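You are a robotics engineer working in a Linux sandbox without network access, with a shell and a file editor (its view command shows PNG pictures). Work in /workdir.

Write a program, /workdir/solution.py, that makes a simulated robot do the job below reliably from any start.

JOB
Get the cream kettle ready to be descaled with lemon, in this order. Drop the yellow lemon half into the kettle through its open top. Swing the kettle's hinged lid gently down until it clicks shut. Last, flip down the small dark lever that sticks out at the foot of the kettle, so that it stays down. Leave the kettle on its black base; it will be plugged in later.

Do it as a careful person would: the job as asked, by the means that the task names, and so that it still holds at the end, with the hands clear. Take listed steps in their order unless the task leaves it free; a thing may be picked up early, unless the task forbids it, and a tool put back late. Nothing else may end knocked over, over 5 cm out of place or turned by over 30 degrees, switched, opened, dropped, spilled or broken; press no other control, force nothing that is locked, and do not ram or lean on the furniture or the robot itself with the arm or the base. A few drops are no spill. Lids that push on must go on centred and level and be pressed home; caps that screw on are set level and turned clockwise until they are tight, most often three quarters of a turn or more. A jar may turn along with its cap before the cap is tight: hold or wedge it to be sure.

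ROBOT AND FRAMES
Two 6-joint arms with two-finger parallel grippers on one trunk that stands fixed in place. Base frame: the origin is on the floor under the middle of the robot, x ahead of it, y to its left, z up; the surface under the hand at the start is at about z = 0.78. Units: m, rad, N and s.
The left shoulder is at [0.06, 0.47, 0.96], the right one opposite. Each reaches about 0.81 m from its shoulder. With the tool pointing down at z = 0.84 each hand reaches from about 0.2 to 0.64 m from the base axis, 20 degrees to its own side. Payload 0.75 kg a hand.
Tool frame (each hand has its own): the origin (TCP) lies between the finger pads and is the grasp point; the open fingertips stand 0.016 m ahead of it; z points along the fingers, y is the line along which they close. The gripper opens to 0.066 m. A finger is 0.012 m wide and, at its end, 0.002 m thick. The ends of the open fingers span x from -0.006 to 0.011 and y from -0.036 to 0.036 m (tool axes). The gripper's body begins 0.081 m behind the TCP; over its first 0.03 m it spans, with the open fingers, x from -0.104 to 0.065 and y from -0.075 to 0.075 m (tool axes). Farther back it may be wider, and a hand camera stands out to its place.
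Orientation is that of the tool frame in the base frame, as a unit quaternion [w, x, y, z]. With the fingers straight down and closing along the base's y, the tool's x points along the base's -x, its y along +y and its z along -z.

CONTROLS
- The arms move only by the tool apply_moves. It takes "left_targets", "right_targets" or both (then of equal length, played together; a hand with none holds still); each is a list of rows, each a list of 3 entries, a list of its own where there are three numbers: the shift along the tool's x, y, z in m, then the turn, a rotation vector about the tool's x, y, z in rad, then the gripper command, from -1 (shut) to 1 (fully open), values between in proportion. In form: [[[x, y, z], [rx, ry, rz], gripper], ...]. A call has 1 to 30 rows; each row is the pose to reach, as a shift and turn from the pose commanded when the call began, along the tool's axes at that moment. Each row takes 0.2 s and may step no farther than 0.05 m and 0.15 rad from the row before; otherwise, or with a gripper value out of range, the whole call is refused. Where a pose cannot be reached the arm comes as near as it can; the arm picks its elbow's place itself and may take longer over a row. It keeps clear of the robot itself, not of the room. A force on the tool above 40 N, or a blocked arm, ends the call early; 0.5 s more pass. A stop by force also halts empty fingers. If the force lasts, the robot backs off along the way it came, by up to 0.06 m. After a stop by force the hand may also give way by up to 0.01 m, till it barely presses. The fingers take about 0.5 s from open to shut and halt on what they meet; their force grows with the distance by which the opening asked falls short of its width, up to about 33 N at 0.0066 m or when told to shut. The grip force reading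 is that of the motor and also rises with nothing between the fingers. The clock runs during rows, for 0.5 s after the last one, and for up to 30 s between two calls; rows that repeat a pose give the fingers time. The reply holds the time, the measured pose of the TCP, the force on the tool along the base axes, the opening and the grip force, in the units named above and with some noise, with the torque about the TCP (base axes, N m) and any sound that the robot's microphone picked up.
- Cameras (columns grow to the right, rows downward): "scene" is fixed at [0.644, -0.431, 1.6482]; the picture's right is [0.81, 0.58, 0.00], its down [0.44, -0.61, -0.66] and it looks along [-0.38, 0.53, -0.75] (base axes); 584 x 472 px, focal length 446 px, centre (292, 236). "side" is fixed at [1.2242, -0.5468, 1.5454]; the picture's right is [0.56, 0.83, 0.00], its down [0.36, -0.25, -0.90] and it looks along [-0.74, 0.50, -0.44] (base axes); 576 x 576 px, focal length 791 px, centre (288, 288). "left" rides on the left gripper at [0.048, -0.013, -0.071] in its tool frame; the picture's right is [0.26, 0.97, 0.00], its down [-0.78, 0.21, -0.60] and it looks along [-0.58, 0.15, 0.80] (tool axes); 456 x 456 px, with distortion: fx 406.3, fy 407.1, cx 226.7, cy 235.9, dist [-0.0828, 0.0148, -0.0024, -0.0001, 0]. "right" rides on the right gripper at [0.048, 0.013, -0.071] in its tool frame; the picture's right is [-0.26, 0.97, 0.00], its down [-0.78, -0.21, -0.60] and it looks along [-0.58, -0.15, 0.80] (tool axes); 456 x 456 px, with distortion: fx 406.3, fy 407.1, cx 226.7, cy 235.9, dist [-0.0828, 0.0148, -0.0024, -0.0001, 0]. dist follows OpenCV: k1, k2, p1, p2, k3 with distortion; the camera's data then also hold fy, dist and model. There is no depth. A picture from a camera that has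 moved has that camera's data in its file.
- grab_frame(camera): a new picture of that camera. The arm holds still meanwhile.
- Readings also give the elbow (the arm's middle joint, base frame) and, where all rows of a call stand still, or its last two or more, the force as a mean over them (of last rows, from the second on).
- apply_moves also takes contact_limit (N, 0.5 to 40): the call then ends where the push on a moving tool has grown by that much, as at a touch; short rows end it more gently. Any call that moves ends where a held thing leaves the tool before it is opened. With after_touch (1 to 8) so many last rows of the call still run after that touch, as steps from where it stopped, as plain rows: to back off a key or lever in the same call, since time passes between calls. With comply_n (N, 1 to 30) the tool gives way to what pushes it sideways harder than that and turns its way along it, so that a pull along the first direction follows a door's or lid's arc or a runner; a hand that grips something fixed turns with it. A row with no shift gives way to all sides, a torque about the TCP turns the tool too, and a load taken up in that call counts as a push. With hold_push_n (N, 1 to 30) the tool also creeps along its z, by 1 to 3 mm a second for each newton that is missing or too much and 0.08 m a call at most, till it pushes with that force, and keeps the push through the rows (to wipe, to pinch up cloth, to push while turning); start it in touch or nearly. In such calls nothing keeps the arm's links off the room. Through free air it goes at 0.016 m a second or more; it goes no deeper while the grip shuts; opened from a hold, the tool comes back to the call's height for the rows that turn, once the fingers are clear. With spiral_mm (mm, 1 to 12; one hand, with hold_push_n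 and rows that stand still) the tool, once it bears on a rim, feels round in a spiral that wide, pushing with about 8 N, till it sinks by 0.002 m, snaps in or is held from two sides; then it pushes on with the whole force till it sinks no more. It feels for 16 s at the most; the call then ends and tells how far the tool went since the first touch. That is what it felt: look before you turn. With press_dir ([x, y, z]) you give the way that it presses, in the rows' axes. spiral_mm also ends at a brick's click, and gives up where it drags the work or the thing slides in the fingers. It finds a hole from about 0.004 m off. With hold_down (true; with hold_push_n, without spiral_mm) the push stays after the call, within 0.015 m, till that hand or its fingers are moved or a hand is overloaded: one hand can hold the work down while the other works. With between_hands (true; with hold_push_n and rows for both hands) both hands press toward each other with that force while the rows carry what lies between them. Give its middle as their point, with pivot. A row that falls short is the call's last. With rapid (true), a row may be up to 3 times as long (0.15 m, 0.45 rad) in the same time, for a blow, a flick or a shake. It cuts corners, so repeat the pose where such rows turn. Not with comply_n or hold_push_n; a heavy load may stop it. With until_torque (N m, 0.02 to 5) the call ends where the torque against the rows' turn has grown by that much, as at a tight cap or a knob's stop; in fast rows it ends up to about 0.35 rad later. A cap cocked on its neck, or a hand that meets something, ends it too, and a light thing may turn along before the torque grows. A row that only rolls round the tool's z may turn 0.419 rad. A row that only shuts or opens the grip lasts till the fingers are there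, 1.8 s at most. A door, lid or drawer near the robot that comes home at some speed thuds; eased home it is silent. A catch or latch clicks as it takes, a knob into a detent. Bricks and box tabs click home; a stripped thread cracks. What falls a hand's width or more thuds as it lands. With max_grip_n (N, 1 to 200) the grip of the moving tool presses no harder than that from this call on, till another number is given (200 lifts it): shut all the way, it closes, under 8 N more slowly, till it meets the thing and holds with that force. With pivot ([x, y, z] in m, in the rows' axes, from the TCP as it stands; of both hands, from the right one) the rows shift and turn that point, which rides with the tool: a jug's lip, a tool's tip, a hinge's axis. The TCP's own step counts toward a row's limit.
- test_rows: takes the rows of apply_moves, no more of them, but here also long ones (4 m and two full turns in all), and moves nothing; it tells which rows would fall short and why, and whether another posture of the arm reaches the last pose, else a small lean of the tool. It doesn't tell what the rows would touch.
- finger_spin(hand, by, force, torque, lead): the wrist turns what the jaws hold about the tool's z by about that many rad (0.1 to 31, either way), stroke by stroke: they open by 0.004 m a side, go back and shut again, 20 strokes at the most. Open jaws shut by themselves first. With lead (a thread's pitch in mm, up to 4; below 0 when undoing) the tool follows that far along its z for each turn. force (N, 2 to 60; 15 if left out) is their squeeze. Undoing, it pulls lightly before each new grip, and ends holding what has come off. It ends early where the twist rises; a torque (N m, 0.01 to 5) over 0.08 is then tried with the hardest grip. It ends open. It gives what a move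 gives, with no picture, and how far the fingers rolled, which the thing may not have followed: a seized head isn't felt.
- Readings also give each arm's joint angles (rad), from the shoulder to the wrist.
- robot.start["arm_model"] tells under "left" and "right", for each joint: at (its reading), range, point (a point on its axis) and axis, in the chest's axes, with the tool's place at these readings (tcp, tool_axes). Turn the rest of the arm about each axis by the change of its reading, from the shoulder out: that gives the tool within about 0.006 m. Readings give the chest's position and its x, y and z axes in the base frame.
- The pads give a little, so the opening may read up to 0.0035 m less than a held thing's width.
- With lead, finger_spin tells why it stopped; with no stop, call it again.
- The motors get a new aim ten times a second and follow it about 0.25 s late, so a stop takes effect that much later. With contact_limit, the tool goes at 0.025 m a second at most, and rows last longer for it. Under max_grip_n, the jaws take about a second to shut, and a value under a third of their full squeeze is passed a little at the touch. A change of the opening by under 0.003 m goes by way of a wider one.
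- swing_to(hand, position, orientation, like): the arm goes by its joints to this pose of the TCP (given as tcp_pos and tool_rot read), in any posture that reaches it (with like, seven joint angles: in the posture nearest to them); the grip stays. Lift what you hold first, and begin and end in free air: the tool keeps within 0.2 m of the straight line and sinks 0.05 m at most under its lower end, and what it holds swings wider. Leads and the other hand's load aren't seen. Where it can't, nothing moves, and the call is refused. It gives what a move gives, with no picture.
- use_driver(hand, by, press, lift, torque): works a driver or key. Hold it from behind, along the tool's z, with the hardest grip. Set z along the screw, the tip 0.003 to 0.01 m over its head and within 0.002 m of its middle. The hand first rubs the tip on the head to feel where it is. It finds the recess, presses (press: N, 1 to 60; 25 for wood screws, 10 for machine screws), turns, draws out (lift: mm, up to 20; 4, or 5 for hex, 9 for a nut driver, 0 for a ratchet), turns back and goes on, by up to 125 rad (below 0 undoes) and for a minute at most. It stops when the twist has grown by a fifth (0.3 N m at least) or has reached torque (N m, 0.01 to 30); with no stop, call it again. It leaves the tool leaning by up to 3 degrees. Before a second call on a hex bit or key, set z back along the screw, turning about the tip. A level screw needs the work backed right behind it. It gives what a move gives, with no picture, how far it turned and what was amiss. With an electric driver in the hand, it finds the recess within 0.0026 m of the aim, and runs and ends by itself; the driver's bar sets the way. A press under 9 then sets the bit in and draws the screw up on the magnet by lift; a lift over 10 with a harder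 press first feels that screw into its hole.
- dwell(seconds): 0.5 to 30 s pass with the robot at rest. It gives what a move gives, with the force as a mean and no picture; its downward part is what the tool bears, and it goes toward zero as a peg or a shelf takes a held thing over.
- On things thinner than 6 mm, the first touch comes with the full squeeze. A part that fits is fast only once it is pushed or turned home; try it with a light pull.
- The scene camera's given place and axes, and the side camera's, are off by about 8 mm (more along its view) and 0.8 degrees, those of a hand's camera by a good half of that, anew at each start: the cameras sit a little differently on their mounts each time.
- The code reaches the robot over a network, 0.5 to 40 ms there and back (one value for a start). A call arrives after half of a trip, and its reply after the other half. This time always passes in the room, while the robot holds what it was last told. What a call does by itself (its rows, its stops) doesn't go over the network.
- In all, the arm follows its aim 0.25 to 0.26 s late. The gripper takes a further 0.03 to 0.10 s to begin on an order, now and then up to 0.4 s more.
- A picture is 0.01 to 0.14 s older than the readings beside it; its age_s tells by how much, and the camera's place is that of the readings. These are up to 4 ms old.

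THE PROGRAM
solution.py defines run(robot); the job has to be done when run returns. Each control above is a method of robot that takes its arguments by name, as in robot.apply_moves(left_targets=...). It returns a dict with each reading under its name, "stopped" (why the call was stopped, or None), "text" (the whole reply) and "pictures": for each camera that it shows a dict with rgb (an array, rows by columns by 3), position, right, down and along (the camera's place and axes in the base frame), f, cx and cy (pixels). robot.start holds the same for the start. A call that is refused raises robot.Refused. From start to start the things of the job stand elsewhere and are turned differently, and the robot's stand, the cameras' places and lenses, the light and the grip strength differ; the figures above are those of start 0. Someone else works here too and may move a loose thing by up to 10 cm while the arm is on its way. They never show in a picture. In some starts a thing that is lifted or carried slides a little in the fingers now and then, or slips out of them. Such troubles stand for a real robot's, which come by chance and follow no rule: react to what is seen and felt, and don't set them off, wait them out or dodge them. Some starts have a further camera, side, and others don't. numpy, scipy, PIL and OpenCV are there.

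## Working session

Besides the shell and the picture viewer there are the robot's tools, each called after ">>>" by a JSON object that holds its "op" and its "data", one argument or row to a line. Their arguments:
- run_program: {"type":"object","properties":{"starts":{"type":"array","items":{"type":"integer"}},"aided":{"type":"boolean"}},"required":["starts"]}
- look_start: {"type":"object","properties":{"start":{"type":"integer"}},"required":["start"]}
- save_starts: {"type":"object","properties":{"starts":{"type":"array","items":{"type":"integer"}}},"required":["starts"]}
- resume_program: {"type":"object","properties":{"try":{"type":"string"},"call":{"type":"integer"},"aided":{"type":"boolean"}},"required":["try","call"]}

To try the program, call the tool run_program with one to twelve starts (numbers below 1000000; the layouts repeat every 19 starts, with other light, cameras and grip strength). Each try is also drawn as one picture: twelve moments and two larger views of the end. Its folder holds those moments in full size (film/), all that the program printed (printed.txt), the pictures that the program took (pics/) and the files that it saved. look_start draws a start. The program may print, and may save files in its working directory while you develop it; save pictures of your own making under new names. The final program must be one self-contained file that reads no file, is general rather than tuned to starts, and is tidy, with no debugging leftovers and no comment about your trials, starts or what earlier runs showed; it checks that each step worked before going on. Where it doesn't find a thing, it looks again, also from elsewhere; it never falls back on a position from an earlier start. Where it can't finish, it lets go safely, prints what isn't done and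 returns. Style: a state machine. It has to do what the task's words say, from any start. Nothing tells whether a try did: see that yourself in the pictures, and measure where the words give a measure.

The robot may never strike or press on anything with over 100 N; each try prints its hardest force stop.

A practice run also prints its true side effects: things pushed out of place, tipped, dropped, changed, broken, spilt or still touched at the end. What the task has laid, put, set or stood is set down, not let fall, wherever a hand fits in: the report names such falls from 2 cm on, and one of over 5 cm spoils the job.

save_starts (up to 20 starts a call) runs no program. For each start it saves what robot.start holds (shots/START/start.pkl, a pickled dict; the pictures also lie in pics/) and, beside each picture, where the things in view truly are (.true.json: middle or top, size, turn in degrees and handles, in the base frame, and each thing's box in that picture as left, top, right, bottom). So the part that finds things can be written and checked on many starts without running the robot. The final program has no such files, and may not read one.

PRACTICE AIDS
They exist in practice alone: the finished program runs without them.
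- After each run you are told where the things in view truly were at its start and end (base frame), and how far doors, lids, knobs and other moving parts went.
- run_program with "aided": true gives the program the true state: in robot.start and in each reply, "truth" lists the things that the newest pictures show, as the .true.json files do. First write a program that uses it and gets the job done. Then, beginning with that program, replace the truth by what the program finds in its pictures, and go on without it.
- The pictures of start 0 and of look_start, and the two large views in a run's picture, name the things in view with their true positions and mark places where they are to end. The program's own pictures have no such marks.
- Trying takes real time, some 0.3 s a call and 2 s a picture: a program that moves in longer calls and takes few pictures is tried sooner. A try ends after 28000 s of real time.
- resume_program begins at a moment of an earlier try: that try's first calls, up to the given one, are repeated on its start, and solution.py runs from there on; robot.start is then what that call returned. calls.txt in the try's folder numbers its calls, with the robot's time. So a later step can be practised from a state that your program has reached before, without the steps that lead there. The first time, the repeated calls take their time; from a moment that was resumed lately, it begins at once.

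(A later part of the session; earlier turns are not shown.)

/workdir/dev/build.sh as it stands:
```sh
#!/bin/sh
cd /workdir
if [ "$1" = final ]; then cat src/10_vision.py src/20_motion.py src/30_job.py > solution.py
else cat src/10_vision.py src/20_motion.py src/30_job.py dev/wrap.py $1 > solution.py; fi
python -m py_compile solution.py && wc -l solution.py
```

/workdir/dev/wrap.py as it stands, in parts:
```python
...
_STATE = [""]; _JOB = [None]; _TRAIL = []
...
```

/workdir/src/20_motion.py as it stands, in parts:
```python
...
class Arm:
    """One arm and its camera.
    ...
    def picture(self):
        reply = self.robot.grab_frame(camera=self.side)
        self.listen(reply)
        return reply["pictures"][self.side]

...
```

View /workdir/viz/m.png

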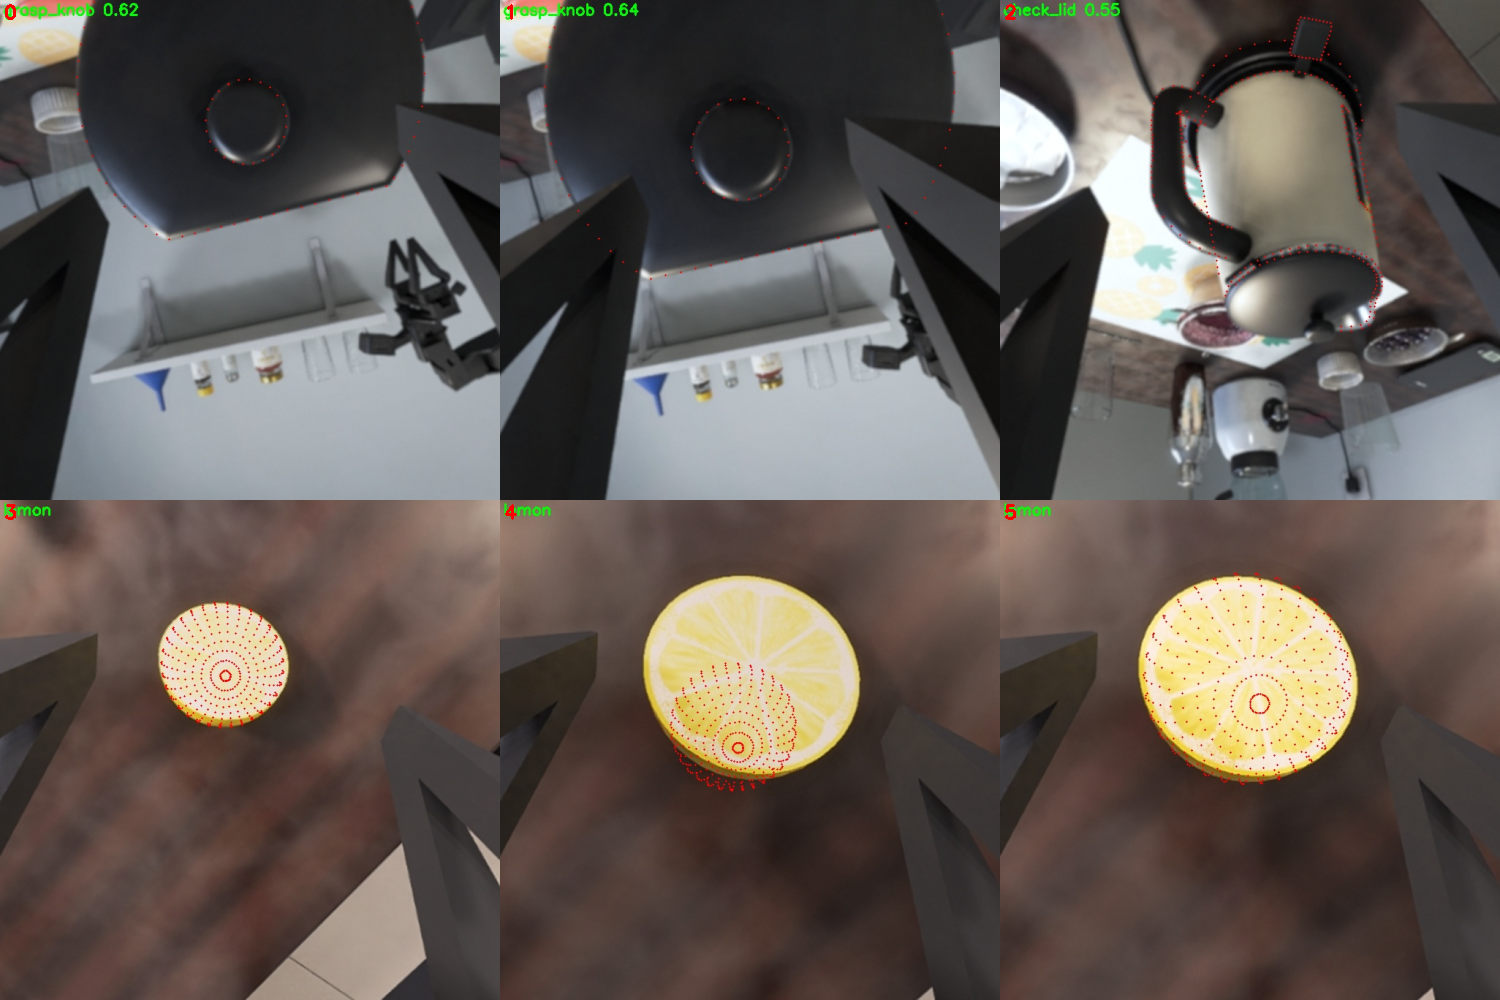

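```bash
cd /workdir; grep -l thud runs/00[2-5]*/printed.txt runs/00[2-5]*/log.txt 2>/dev/null; grep -h "heard" runs/00[2-5]*/printed.txt | cut -c1-220 | head -20; echo; for s in 200 201 203 205; do echo $s; sed -n '/== swing_lid/,/== check_lid/p' runs/012_start$s/log.txt | cut -c1-200 | awk 'NR<=3 || NR>=10' | head -12; done; for s in 200 201 202 203 204 205 206 207 208 209 210 211; do grep -B1 "== swing_lid" runs/012_start$s/log.txt | head -1 | cut -c1-170; done
```

```text
60 -0.0 [0.42, -0.081, 0.894] [-9.63, -10.54, -4.44] ['heard: click']
-0.025 14.0 [0.42, -0.081, 0.894] [-0.74, 1.23, 5.73] ['heard: click']

200
== swing_lid
 60 t=99.1 r n=3 p=[ 0.5211 -0.0701  1.0791] miss=[-0.2 -0.9 -0.2] lead=[0. 0. 3.] ang=[77. 60.  0.] w=0.0231 gf=5.6 F=[-17.7, -10.7, 0.3] 
 61 t=100.2 r n=3 p=[ 0.5212 -0.0624  1.0793] miss=[-0.2 -1.4  0.1] lead=[0.  0.1 3. ] ang=[77. 60.  0.] w=0.0231 gf=5.0 F=[-17.0, -9.5, -0.4] 
 68 t=108.3 r n=3 p=[ 0.5212 -0.0107  1.0546] miss=[-0.9 -0.2 -0.9] lead=[0.  2.6 3.1] ang=[77. 60.  0.] w=0.0235 gf=6.7 F=[-16.7, -12.1, 0.8] 
 69 t=109.4 r n=3 p=[ 0.5213 -0.0043  1.0471] miss=[-0.8  0.8 -2.3] lead=[0.  2.6 3.2] ang=[77. 60.  0.] w=0.0235 gf=7.2 F=[-20.5, -13.5, -0.4] 
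 70 t=110.6 r n=3 p=[5.2170e-01 2.0000e-04 1.0406e+00] miss=[-0.5  0.7 -2.1] lead=[0.1 2.6 4.4] ang=[77. 60.  0.] w=0.0235 gf=7.2 F=[-13.7, -11.6, 0.4] 
 71 t=111.7 r n=3 p=[0.5216 0.0042 1.0335] miss=[-0.6  0.7 -2. ] lead=[0.1 2.6 5.4] ang=[77. 60.  0.] w=0.0236 gf=7.1 F=[-13.7, -11.6, -0.4] 
 72 t=112.7 r n=2 p=[0.5216 0.0048 1.0322] miss=[-0.7  0.2 -0.9] lead=[0.1 2.6 6.4] ang=[77. 60.  0.] w=0.0236 gf=7.4 F=[-13.0, -11.3, 0.0] 
 73 t=113.6 r n=2 p=[0.5222 0.0054 1.0311] miss=[-0.1 -0.3  0.5] lead=[0.1 2.6 6.5] ang=[77. 60.  0.] w=0.0236 gf=7.2 F=[-3.9, -4.9, 2.6] 
 74 t=114.6 r n=2 p=[0.5221 0.0078 1.0253] miss=[-0.2  1.1 -2.7] lead=[0.1 2.6 6.5] ang=[77. 60.  0.] w=0.0236 gf=7.3 F=[-19.0, -14.3, 0.4] 
 75 t=115.5 r n=2 p=[0.5222 0.008  1.0249] miss=[-0.1  0.4 -0.6] lead=[0.1 2.4 8. ] ang=[77. 60.  0.] w=0.0236 gf=7.9 F=[-16.3, -11.9, 0.2] 
 76 t=116.5 r n=2 p=[0.5227 0.0087 1.0248] miss=[0.4 0.4 1.9] lead=[0.1 2.4 8. ] ang=[77. 60.  0.] w=0.0236 gf=7.5 F=[-3.0, -5.8, 3.6] 
201
== swing_lid
 63 t=107.5 r n=3 p=[ 0.4671 -0.1242  1.0802] miss=[-0.4 -4.3 -0.2] lead=[0. 0. 3.] ang=[89. 55.  0.] w=0.0236 gf=6.8 F=[-15.1, -8.5, -7.6] 
 64 t=108.6 r n=3 p=[ 0.4672 -0.1138  1.0807] miss=[-0.4 -2.1  0.3] lead=[0.  2.8 3. ] ang=[89. 55.  0.] w=0.0236 gf=6.6 F=[-16.5, -10.1, -7.5] 
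 71 t=116.6 r n=3 p=[ 0.4675 -0.0618  1.0584] miss=[-0.6 -1.   0.7] lead=[0.  3.9 3. ] ang=[89. 55.  0.] w=0.0237 gf=6.7 F=[-11.3, -9.6, 0.1] 
 72 t=117.7 r n=3 p=[ 0.4675 -0.0565  1.0526] miss=[-0.7 -1.2  1. ] lead=[0.  4.1 3. ] ang=[89. 55.  0.] w=0.0237 gf=6.8 F=[-16.6, -11.6, -1.1] 
 73 t=118.8 r n=3 p=[ 0.4679 -0.0507  1.0448] miss=[-0.3 -0.2 -0.2] lead=[0.  4.4 2.9] ang=[89. 55.  0.] w=0.0233 gf=6.7 F=[-15.8, -13.5, 0.1] 
 74 t=120.0 r n=3 p=[ 0.4683 -0.0466  1.039 ] miss=[ 0.  -0.1  1. ] lead=[0.  4.4 2.9] ang=[89. 55.  0.] w=0.0233 gf=6.0 F=[-11.3, -9.1, 0.7] 
 75 t=120.9 r n=2 p=[ 0.4688 -0.0452  1.038 ] miss=[0.5 0.1 2.5] lead=[0.  4.4 2.7] ang=[89. 55.  0.] w=0.0233 gf=6.0 F=[-3.8, -6.1, 2.6] 
 76 t=121.8 r n=2 p=[ 0.4693 -0.0431  1.0355] miss=[1.  1.1 2.5] lead=[0.  4.4 1.3] ang=[89. 55.  0.] w=0.0233 gf=5.7 F=[-0.7, -3.9, 3.8] 
 77 t=122.8 r n=2 p=[ 0.4688 -0.042   1.0324] miss=[0.5 1.2 1.9] lead=[-0.2  4.2 -0. ] ang=[89. 55.  0.] w=0.0233 gf=5.8 F=[2.1, -2.0, 4.6] 
 78 t=123.7 r n=2 p=[ 0.4677 -0.0412  1.029 ] miss=[-0.6  1.   1. ] lead=[-0.2  3.9 -0.9] ang=[89. 55.  0.] w=0.0233 gf=5.9 F=[0.4, -2.2, 4.1] 
 79 t=124.6 r n=2 p=[ 0.4678 -0.0404  1.0265] miss=[-0.5  1.   1.1] lead=[-0.2  3.7 -1.1] ang=[89. 55.  0.] w=0.0233 gf=6.1 F=[1.6, -1.2, 4.6]  heard: click
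203
== swing_lid
 59 t=96.1 r n=3 p=[ 0.4832 -0.1272  1.0798] miss=[-0.2 -5.2 -0.3] lead=[0. 0. 3.] ang=[90. 55.  0.] w=0.0234 gf=6.7 F=[-15.4, -8.7, -4.0] 
 60 t=97.2 r n=3 p=[ 0.4833 -0.1168  1.0803] miss=[-0.1 -3.   0.2] lead=[0.  3.5 3. ] ang=[90. 55.  0.] w=0.0234 gf=6.3 F=[-15.6, -8.5, -4.7] 
 67 t=105.0 r n=3 p=[ 0.4837 -0.0634  1.0588] miss=[ 0.1 -0.5  1.4] lead=[0.  5.5 2.8] ang=[90. 55.  0.] w=0.023 gf=6.9 F=[-14.8, -12.1, -0.9] 
 68 t=106.2 r n=3 p=[ 0.484  -0.0575  1.0525] miss=[ 0.4 -0.1  1.2] lead=[0.  5.5 2.3] ang=[90. 55.  0.] w=0.0236 gf=7.4 F=[-9.1, -8.6, -0.2] 
 69 t=107.3 r n=3 p=[ 0.4842 -0.0525  1.0469] miss=[0.6 0.1 2.2] lead=[0.  5.5 2. ] ang=[90. 55.  0.] w=0.0236 gf=6.3 F=[-3.4, -5.1, 2.1] 
 70 t=108.4 r n=3 p=[ 0.4844 -0.0481  1.0413] miss=[0.8 0.5 3.6] lead=[0.  5.5 0.9] ang=[90. 55.  0.] w=0.0236 gf=7.0 F=[1.7, -2.2, 4.1] 
 71 t=109.3 r n=2 p=[ 0.4837 -0.0463  1.0372] miss=[0.1 1.1 2. ] lead=[ 0.   5.5 -1.4] ang=[90. 55.  0.] w=0.0234 gf=6.6 F=[-0.8, -3.1, 4.6] 
 72 t=110.2 r n=2 p=[ 0.4838 -0.0453  1.0347] miss=[0.2 1.  2. ] lead=[ 0.   5.3 -2.3] ang=[90. 55.  0.] w=0.0234 gf=6.7 F=[0.4, -1.9, 4.8] 
 73 t=111.2 r n=2 p=[ 0.4836 -0.0436  1.031 ] miss=[-0.   1.7  0.8] lead=[ 0.   5.1 -3.3] ang=[90. 55.  0.] w=0.0234 gf=6.3 F=[-1.4, -2.2, 4.1] 
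 74 t=112.1 r n=2 p=[ 0.484  -0.043   1.0288] miss=[0.4 1.3 1.1] lead=[ 0.   4.5 -3.3] ang=[90. 55.  0.] w=0.0234 gf=6.8 F=[0.7, -2.6, 5.3] 
 75 t=113.0 r n=2 p=[ 0.4839 -0.0419  1.0254] miss=[0.3 1.6 0.3] lead=[ 0.   4.  -3.5] ang=[90. 55.  0.] w=0.0234 gf=7.5 F=[3.0, -0.1, 5.8]  heard: click
205
== swing_lid
 60 t=96.6 r n=3 p=[ 0.4063 -0.1793  1.0803] miss=[-0.5 -4.3 -0.4] lead=[0. 0. 3.] ang=[89. 55.  0.] w=0.0234 gf=7.2 F=[-12.9, -6.4, -3.7] 
 61 t=97.7 r n=3 p=[ 0.4064 -0.1691  1.081 ] miss=[-0.5 -2.3  0.3] lead=[0.  2.8 3. ] ang=[89. 55.  0.] w=0.0237 gf=6.7 F=[-13.8, -6.6, -5.5] 
 68 t=105.6 r n=3 p=[ 0.4073 -0.1166  1.0589] miss=[-0.4 -0.7  0.9] lead=[0.  3.6 3. ] ang=[89. 55.  0.] w=0.0234 gf=6.3 F=[-9.2, -8.9, 0.7] 
 69 t=106.7 r n=3 p=[ 0.4074 -0.1112  1.0531] miss=[-0.4 -0.8  1.2] lead=[0.  3.6 2.9] ang=[89. 55.  0.] w=0.0234 gf=6.8 F=[-12.4, -8.9, 1.0] 
 70 t=107.8 r n=3 p=[ 0.4084 -0.1059  1.048 ] miss=[ 0.5 -0.3  2.7] lead=[0.  3.6 2.6] ang=[89. 55.  0.] w=0.0234 gf=6.9 F=[-2.6, -5.2, 2.7] 
 71 t=109.0 r n=3 p=[ 0.4088 -0.1012  1.041 ] miss=[0.9 0.4 2.7] lead=[0.  3.6 1.1] ang=[89. 55.  0.] w=0.0234 gf=7.1 F=[0.9, -2.3, 5.3] 
 72 t=109.9 r n=2 p=[ 0.4078 -0.0998  1.0375] miss=[-0.2  0.6  1.7] lead=[-0.   3.6 -0.5] ang=[89. 55.  0.] w=0.0234 gf=6.9 F=[0.8, -2.2, 4.3] 
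 73 t=110.8 r n=2 p=[ 0.4079 -0.0987  1.0351] miss=[-0.1  0.6  1.8] lead=[-0.   3.6 -1.2] ang=[89. 55.  0.] w=0.0234 gf=7.4 F=[1.1, -2.6, 4.8] 
 74 t=111.7 r n=2 p=[ 0.4078 -0.0967  1.0312] miss=[-0.2  1.6  0.4] lead=[-0.   3.6 -1.9] ang=[89. 55.  0.] w=0.0234 gf=6.5 F=[1.8, -3.1, 6.9] 
 75 t=112.6 r n=2 p=[ 0.408  -0.0964  1.03  ] miss=[-0.   0.9  1.7] lead=[-0.   3.  -1.9] ang=[89. 55.  0.] w=0.0234 gf=6.7 F=[0.6, -1.7, 5.6] 
 76 t=113.5 r n=2 p=[ 0.4079 -0.0957  1.0271] miss=[-0.1  0.8  1.4] lead=[-0.   2.8 -2.7] ang=[89. 55.  0.] w=0.0234 gf=7.0 F=[1.9, -0.3, 5.7] 
 59 t=97.9 r n=3 p=[ 0.5212 -0.0773  1.0786] miss=[-0.3  1.2 -0.2] lead=[0. 0. 3.] ang=[77. 60.  0.] w=0.0233 gf=5.3 F=[0.4, -0.5, 2.8] 
 62 t=106.3 r n=3 p=[ 0.4674 -0.128   1.0796] miss=[ 1.4 -0.7  0.3] lead=[0. 0. 3.] ang=[89. 55.  0.] w=0.0236 gf=7.1 F=[2.4, 0.5, 1.1] 
 64 t=107.2 r n=3 p=[ 0.4608 -0.0883  1.0784] miss=[-1.5  0.4 -0.8] lead=[0. 0. 3.] ang=[89. 55.  0.] w=0.0234 gf=7.1 F=[-13.1, -5.2, -1.0] 
 58 t=95.0 r n=3 p=[ 0.4834 -0.1301  1.0793] miss=[ 0.8 -1.8  0. ] lead=[0. 0. 3.] ang=[90. 55.  0.] w=0.0234 gf=6.7 F=[-3.0, -0.4, 0.3] 
 58 t=95.3 r n=3 p=[ 0.4673 -0.1311  1.0824] miss=[-0.2 -0.5  3.1] lead=[0. 0. 3.] ang=[89. 55.  0.] w=0.0236 gf=4.5 F=[-16.6, -5.0, -2.3] 
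 59 t=95.5 r n=3 p=[ 0.4067 -0.1831  1.0799] miss=[ 1.  -0.2  0.6] lead=[0. 0. 3.] ang=[89. 55.  0.] w=0.0234 gf=6.2 F=[-2.1, 0.0, 0.3] 
 71 t=115.9 r n=3 p=[ 0.4233 -0.1387  1.0788] miss=[-0.2 -2.2 -0.5] lead=[0. 0. 3.] ang=[89. 55.  0.] w=0.0231 gf=5.6 F=[-3.2, -1.5, 0.1] 
100 t=148.7 r n=3 p=[ 0.4145 -0.138   1.0816] miss=[ 0.9 -0.8  2.3] lead=[0. 0. 3.] ang=[90. 55.  0.] w=0.0236 gf=3.2 F=[-4.4, -0.9, 0.1] 
 58 t=95.9 r n=3 p=[ 0.4144 -0.135   1.0791] miss=[-0.2 -2.7 -0.2] lead=[0. 0. 3.] ang=[89. 55.  0.] w=0.0234 gf=6.6 F=[-3.9, -1.5, 1.3] 
 61 t=99.9 r n=3 p=[ 0.4623 -0.1869  1.0801] miss=[-1.  -1.1  0.8] lead=[0. 0. 3.] ang=[89. 55.  0.] w=0.0234 gf=5.7 F=[-12.2, -3.0, -0.3] 
 60 t=98.5 r n=3 p=[ 0.4638 -0.1388  1.0775] miss=[-0.1 -0.7 -1.7] lead=[0. 0. 3.] ang=[89. 55.  0.] w=0.0235 gf=7.7 F=[4.2, 2.3, 1.6] 
 68 t=107.7 r n=3 p=[ 0.5158 -0.1371  1.0807] miss=[-1.4  0.   1.4] lead=[0. 0. 3.] ang=[84. 55.  0.] w=0.0235 gf=3.5 F=[-12.5, -4.8, 0.1] 
```

```bash
cd /workdir; ls runs/012_start207/pics | head -80; cat dev/tl.py; cat dev/mont.py
```

```text
000_left.json
000_left.png
000_right.json
000_right.png
000_scene.json
000_scene.png
000_side.json
000_side.png
001_scene.json
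001_scene.png
002_side.json
002_side.png
003_scene.json
003_scene.png
004_side.json
004_side.png
007_left.json
007_left.png
010_left.json
010_left.png
012_left.json
012_left.png
014_left.json
014_left.png
017_left.json
017_left.png
020_left.json
020_left.png
022_left.json
022_left.png
037_scene.json
037_scene.png
038_side.json
038_side.png
041_scene.json
041_scene.png
042_side.json
042_side.png
044_left.json
044_left.png
047_scene.json
047_scene.png
048_side.json
048_side.png
050_scene.json
050_scene.png
051_side.json
051_side.png
053_left.json
053_left.png
056_left.json
056_left.png
059_left.json
059_left.png
061_left.json
061_left.png
065_left.json
065_left.png
067_left.json
067_left.png
070_left.json
070_left.png
072_left.json
072_left.png
087_left.json
087_left.png
090_left.json
090_left.png
094_right.json
094_right.png
096_right.json
096_right.png
098_right.json
098_right.png
100_right.json
100_right.png
103_right.json
103_right.png
105_right.json
105_right.png
import sys,glob,json,pickle
exec(open('src/10_vision.py').read())
sys.path.insert(0,'dev')
from mont import mont
def load(f):
    p=json.load(open(f[:-4]+'.json'));p['rgb']=cv2.imread(f)[...,::-1];return p
if __name__=='__main__':
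  for r in sys.argv[1:]:
    o=[]
    for f in sorted(glob.glob(r+'/pics/*left.png')):
        p=load(f)
        if p['position'][2]>1.03: continue
        v=View(p);L=find_lemons(v,v.camera)
        o.append(f"{len(L)}:"+(str((fit_lemon(v,v.camera,*L[0])*1000).round().astype(int)) if L else ''))
    print(r,*o[:8])
import sys,cv2,numpy as np
def mont(files,out,cols,w=None,labels=None):
    ims=[cv2.imread(f) if isinstance(f,str) else f for f in files]
    if w: ims=[cv2.resize(i,(w,int(i.shape[0]*w/i.shape[1])),interpolation=cv2.INTER_AREA if w<i.shape[1] else cv2.INTER_CUBIC) for i in ims]
    H=max(i.shape[0] for i in ims);W=max(i.shape[1] for i in ims)
    rows=(len(ims)+cols-1)//cols
    M=np.zeros((rows*H,cols*W,3),np.uint8)
    for k,i in enumerate(ims):
        r,c=divmod(k,cols);M[r*H:r*H+i.shape[0],c*W:c*W+i.shape[1]]=i
        if labels: cv2.putText(M,str(labels[k]),(c*W+4,r*H+18),0,0.6,(0,0,255),2)
    cv2.imwrite(out,M)
if __name__=='__main__':
    mont(sys.argv[4:],sys.argv[1],int(sys.argv[2]),int(sys.argv[3]) or None,labels=list(range(len(sys.argv)-4)))
```

```bash
cd /workdir; cat > dev/x_swingpics.py <<'EOF'

_st = Arm.step_to
def _st2(self, goal, share=0.8):
    _st(self, goal, share)
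    if _STATE[0] == "swing_lid" and _N[0] < 18:
        p = self.picture(); _N[0] += 1; cv2.imwrite(f"swing{_N[0]:02d}.jpg", p["rgb"][..., ::-1])
Arm.step_to = _st2
EOF
dev/build.sh dev/x_swingpics.py
```

```text
1308 solution.py
```

>>> {"op": "run_program", "data": {
  "starts": [204],
  "aided": true
}}

```text
start 204: the program ran to its end; ended at 156 s after 106 calls; force stops 0; side effects: none; picture: runs/013_start204/film.png
truly, at the start (base frame, m): lemon half middle [0.397, 0.173, 0.797], turned -149.0 degrees; kettle middle [0.47, -0.081, 0.894], turned -90.0 degrees; kettle lid middle [0.471, -0.103, 1.052], turned to 81.8 degrees (shut 0.0, open 82.0); kettle switch middle [0.373, -0.106, 0.818], turned to 0.0 degrees (shut 0.0, open 14.0); kettle base cord middle [0.451, -0.251, 0.789]; kettle base plug middle [0.438, -0.38, 0.801], turned -90.0 degrees
truly, at the end (base frame, m): lemon half middle [0.49, -0.087, 0.827], turned -145.0 degrees; kettle middle [0.467, -0.078, 0.894], turned -93.0 degrees; kettle lid middle [0.469, -0.05, 0.995], turned to -0.0 degrees (shut 0.0, open 82.0); kettle switch middle [0.37, -0.096, 0.809], turned to 14.0 degrees (shut 0.0, open 14.0); kettle base plug middle [0.438, -0.38, 0.801], turned -90.0 degrees; kettle base cord middle [0.451, -0.251, 0.789]
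truly, parts that move: kettle lid turns from 0 (shut) to 82 (open) degrees: 81.8 at the start, -0 to 82 on the way, -0 at the end; kettle switch turns from 0 (shut) to 14 (open) degrees: 0 at the start, 0 to 14 on the way, 14 at the end; right table drawer slides from 0 (shut) to 320 (open) mm: 0 at the start, 0 to 0 on the way, 0 at the end
maxF 25.4 [LEMON] [LID] [LEVER]
```

```bash
cd /workdir; sed -n '/== grasp_knob/,/== check_lever/p' runs/013_start204/log.txt | cut -c1-215 | sed -n 12,36p; ls runs/013_start204/swing*; python dev/mont.py viz/m.png 4 380 runs/013_start204/swing*.jpg
```

```text
 54 ['right'] half=[0.493, -0.089, 0.827]/0 kettle=[0.47, -0.081, 0.894]/0 lid=[0.47, -0.124, 1.072]/81.8 switch=[0.373, -0.106, 0.818]/0.0
    fit10 q=0.63 shift=[-0.6 -1.4  0.4] turn=[ 0.1 -0.   0.1]
 55 t=88.8 r n=3 p=[ 0.467  -0.1349  1.085 ] miss=[-0.4  1.8  1.5] lead=[-1.   4.1 -4.4] ang=[89. 55.  0.] w=0.0461 gf=0.1 F=[2.5, -0.2, 5.8] 
 56 t=90.0 r n=3 p=[ 0.4671 -0.1301  1.08  ] miss=[-0.3  0.5  0.8] lead=[-1.   3.2 -4.9] ang=[89. 55.  0.] w=0.0461 gf=0.0 F=[1.1, 0.0, 5.8] 
 57 t=90.9 r n=2 p=[ 0.4661 -0.1301  1.0811] miss=[-1.3  0.5  1.9] lead=[0. 0. 3.] ang=[89. 55.  0.] w=0.0461 gf=0.0 F=[-16.9, -4.8, -6.7] 
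 58 t=93.7 r n=3 p=[ 0.4673 -0.1316  1.0808] miss=[-0.1 -1.   1.6] lead=[0. 0. 3.] ang=[89. 55.  0.] w=0.0237 gf=6.8 F=[-8.9, -3.5, 0.0] 
== swing_lid
 59 t=94.8 r n=3 p=[ 0.4675 -0.1282  1.0815] miss=[ 0.1 -4.7 -0.1] lead=[0. 0. 3.] ang=[89. 55.  0.] w=0.0237 gf=7.2 F=[-17.6, -10.0, -4.3] 
 60 ['right'] half=[0.493, -0.09, 0.827]/0 kettle=[0.47, -0.082, 0.894]/0 lid=[0.47, -0.122, 1.072]/79.6 switch=[0.373, -0.105, 0.818]/0.0
 61 t=96.0 r n=3 p=[ 0.4675 -0.1175  1.0815] miss=[ 0.1 -2.2 -0.1] lead=[0.  3.1 3. ] ang=[89. 55.  0.] w=0.0237 gf=6.2 F=[-17.6, -11.0, -3.4] 
 62 ['right'] half=[0.493, -0.09, 0.827]/0 kettle=[0.47, -0.082, 0.894]/0 lid=[0.47, -0.111, 1.073]/71.7 switch=[0.373, -0.105, 0.818]/0.0
 63 t=97.2 r n=3 p=[ 0.4675 -0.1092  1.0807] miss=[-0.  -2.  -0.1] lead=[0.  4.2 3. ] ang=[89. 55.  0.] w=0.0237 gf=6.5 F=[-16.4, -11.3, -5.6] 
 64 ['right'] half=[0.493, -0.09, 0.827]/0 kettle=[0.47, -0.082, 0.894]/0 lid=[0.47, -0.102, 1.072]/65.3 switch=[0.373, -0.105, 0.818]/0.0
 65 t=98.4 r n=3 p=[ 0.4677 -0.0995  1.0788] miss=[ 0.1 -0.2 -0.3] lead=[0.  5.1 3. ] ang=[89. 55.  0.] w=0.0237 gf=6.4 F=[-18.0, -12.3, -2.5] 
 66 ['right'] half=[0.493, -0.09, 0.827]/0 kettle=[0.47, -0.082, 0.894]/0 lid=[0.47, -0.093, 1.07]/58.1 switch=[0.373, -0.105, 0.818]/0.0
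 67 t=99.6 r n=3 p=[ 0.4678 -0.0924  1.0763] miss=[ 0.1 -0.9 -0.2] lead=[0.  5.1 3. ] ang=[89. 55.  0.] w=0.0237 gf=6.6 F=[-17.6, -11.1, -1.2] 
 68 ['right'] half=[0.493, -0.09, 0.827]/0 kettle=[0.47, -0.082, 0.894]/0 lid=[0.47, -0.085, 1.068]/52.7 switch=[0.373, -0.105, 0.818]/0.0
 69 t=100.8 r n=3 p=[ 0.4678 -0.0843  1.0726] miss=[ 0.1 -0.2 -0.6] lead=[0.  5.2 3. ] ang=[89. 55.  0.] w=0.0237 gf=6.8 F=[-17.8, -13.3, -1.9] 
 70 ['right'] half=[0.493, -0.09, 0.827]/0 kettle=[0.47, -0.082, 0.894]/0 lid=[0.47, -0.077, 1.065]/46.1 switch=[0.373, -0.105, 0.818]/0.0
 71 t=102.0 r n=3 p=[ 0.4678 -0.0772  1.0684] miss=[ 0.  -0.2 -0.7] lead=[0.  5.2 3. ] ang=[89. 55.  0.] w=0.0237 gf=6.4 F=[-17.2, -13.1, -0.9] 
 72 ['right'] half=[0.493, -0.09, 0.827]/0 kettle=[0.47, -0.082, 0.894]/0 lid=[0.47, -0.07, 1.061]/40.0 switch=[0.373, -0.105, 0.818]/0.0
 73 t=103.2 r n=3 p=[ 0.4679 -0.0702  1.0635] miss=[ 0.1  0.2 -0.8] lead=[0.  5.2 3. ] ang=[89. 55.  0.] w=0.0237 gf=6.7 F=[-17.6, -13.4, -0.5] 
 74 ['right'] half=[0.493, -0.089, 0.827]/0 kettle=[0.47, -0.082, 0.894]/0 lid=[0.47, -0.063, 1.056]/33.7 switch=[0.373, -0.105, 0.818]/0.0
 75 t=104.5 r n=3 p=[ 0.468  -0.0644  1.0582] miss=[ 0.1 -0.  -0.7] lead=[0.  5.2 3. ] ang=[89. 55.  0.] w=0.0237 gf=6.8 F=[-18.4, -13.7, -1.0] 
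 76 t=105.6 r n=3 p=[ 0.4681 -0.059   1.0523] miss=[ 0.2 -0.1 -0.5] lead=[0.  5.2 3. ] ang=[89. 55.  0.] w=0.0237 gf=6.4 F=[-19.0, -14.6, 1.4] 
runs/013_start204/swing11.jpg
runs/013_start204/swing12.jpg
runs/013_start204/swing13.jpg
runs/013_start204/swing14.jpg
runs/013_start204/swing15.jpg
runs/013_start204/swing16.jpg
runs/013_start204/swing17.jpg
runs/013_start204/swing18.jpg
```

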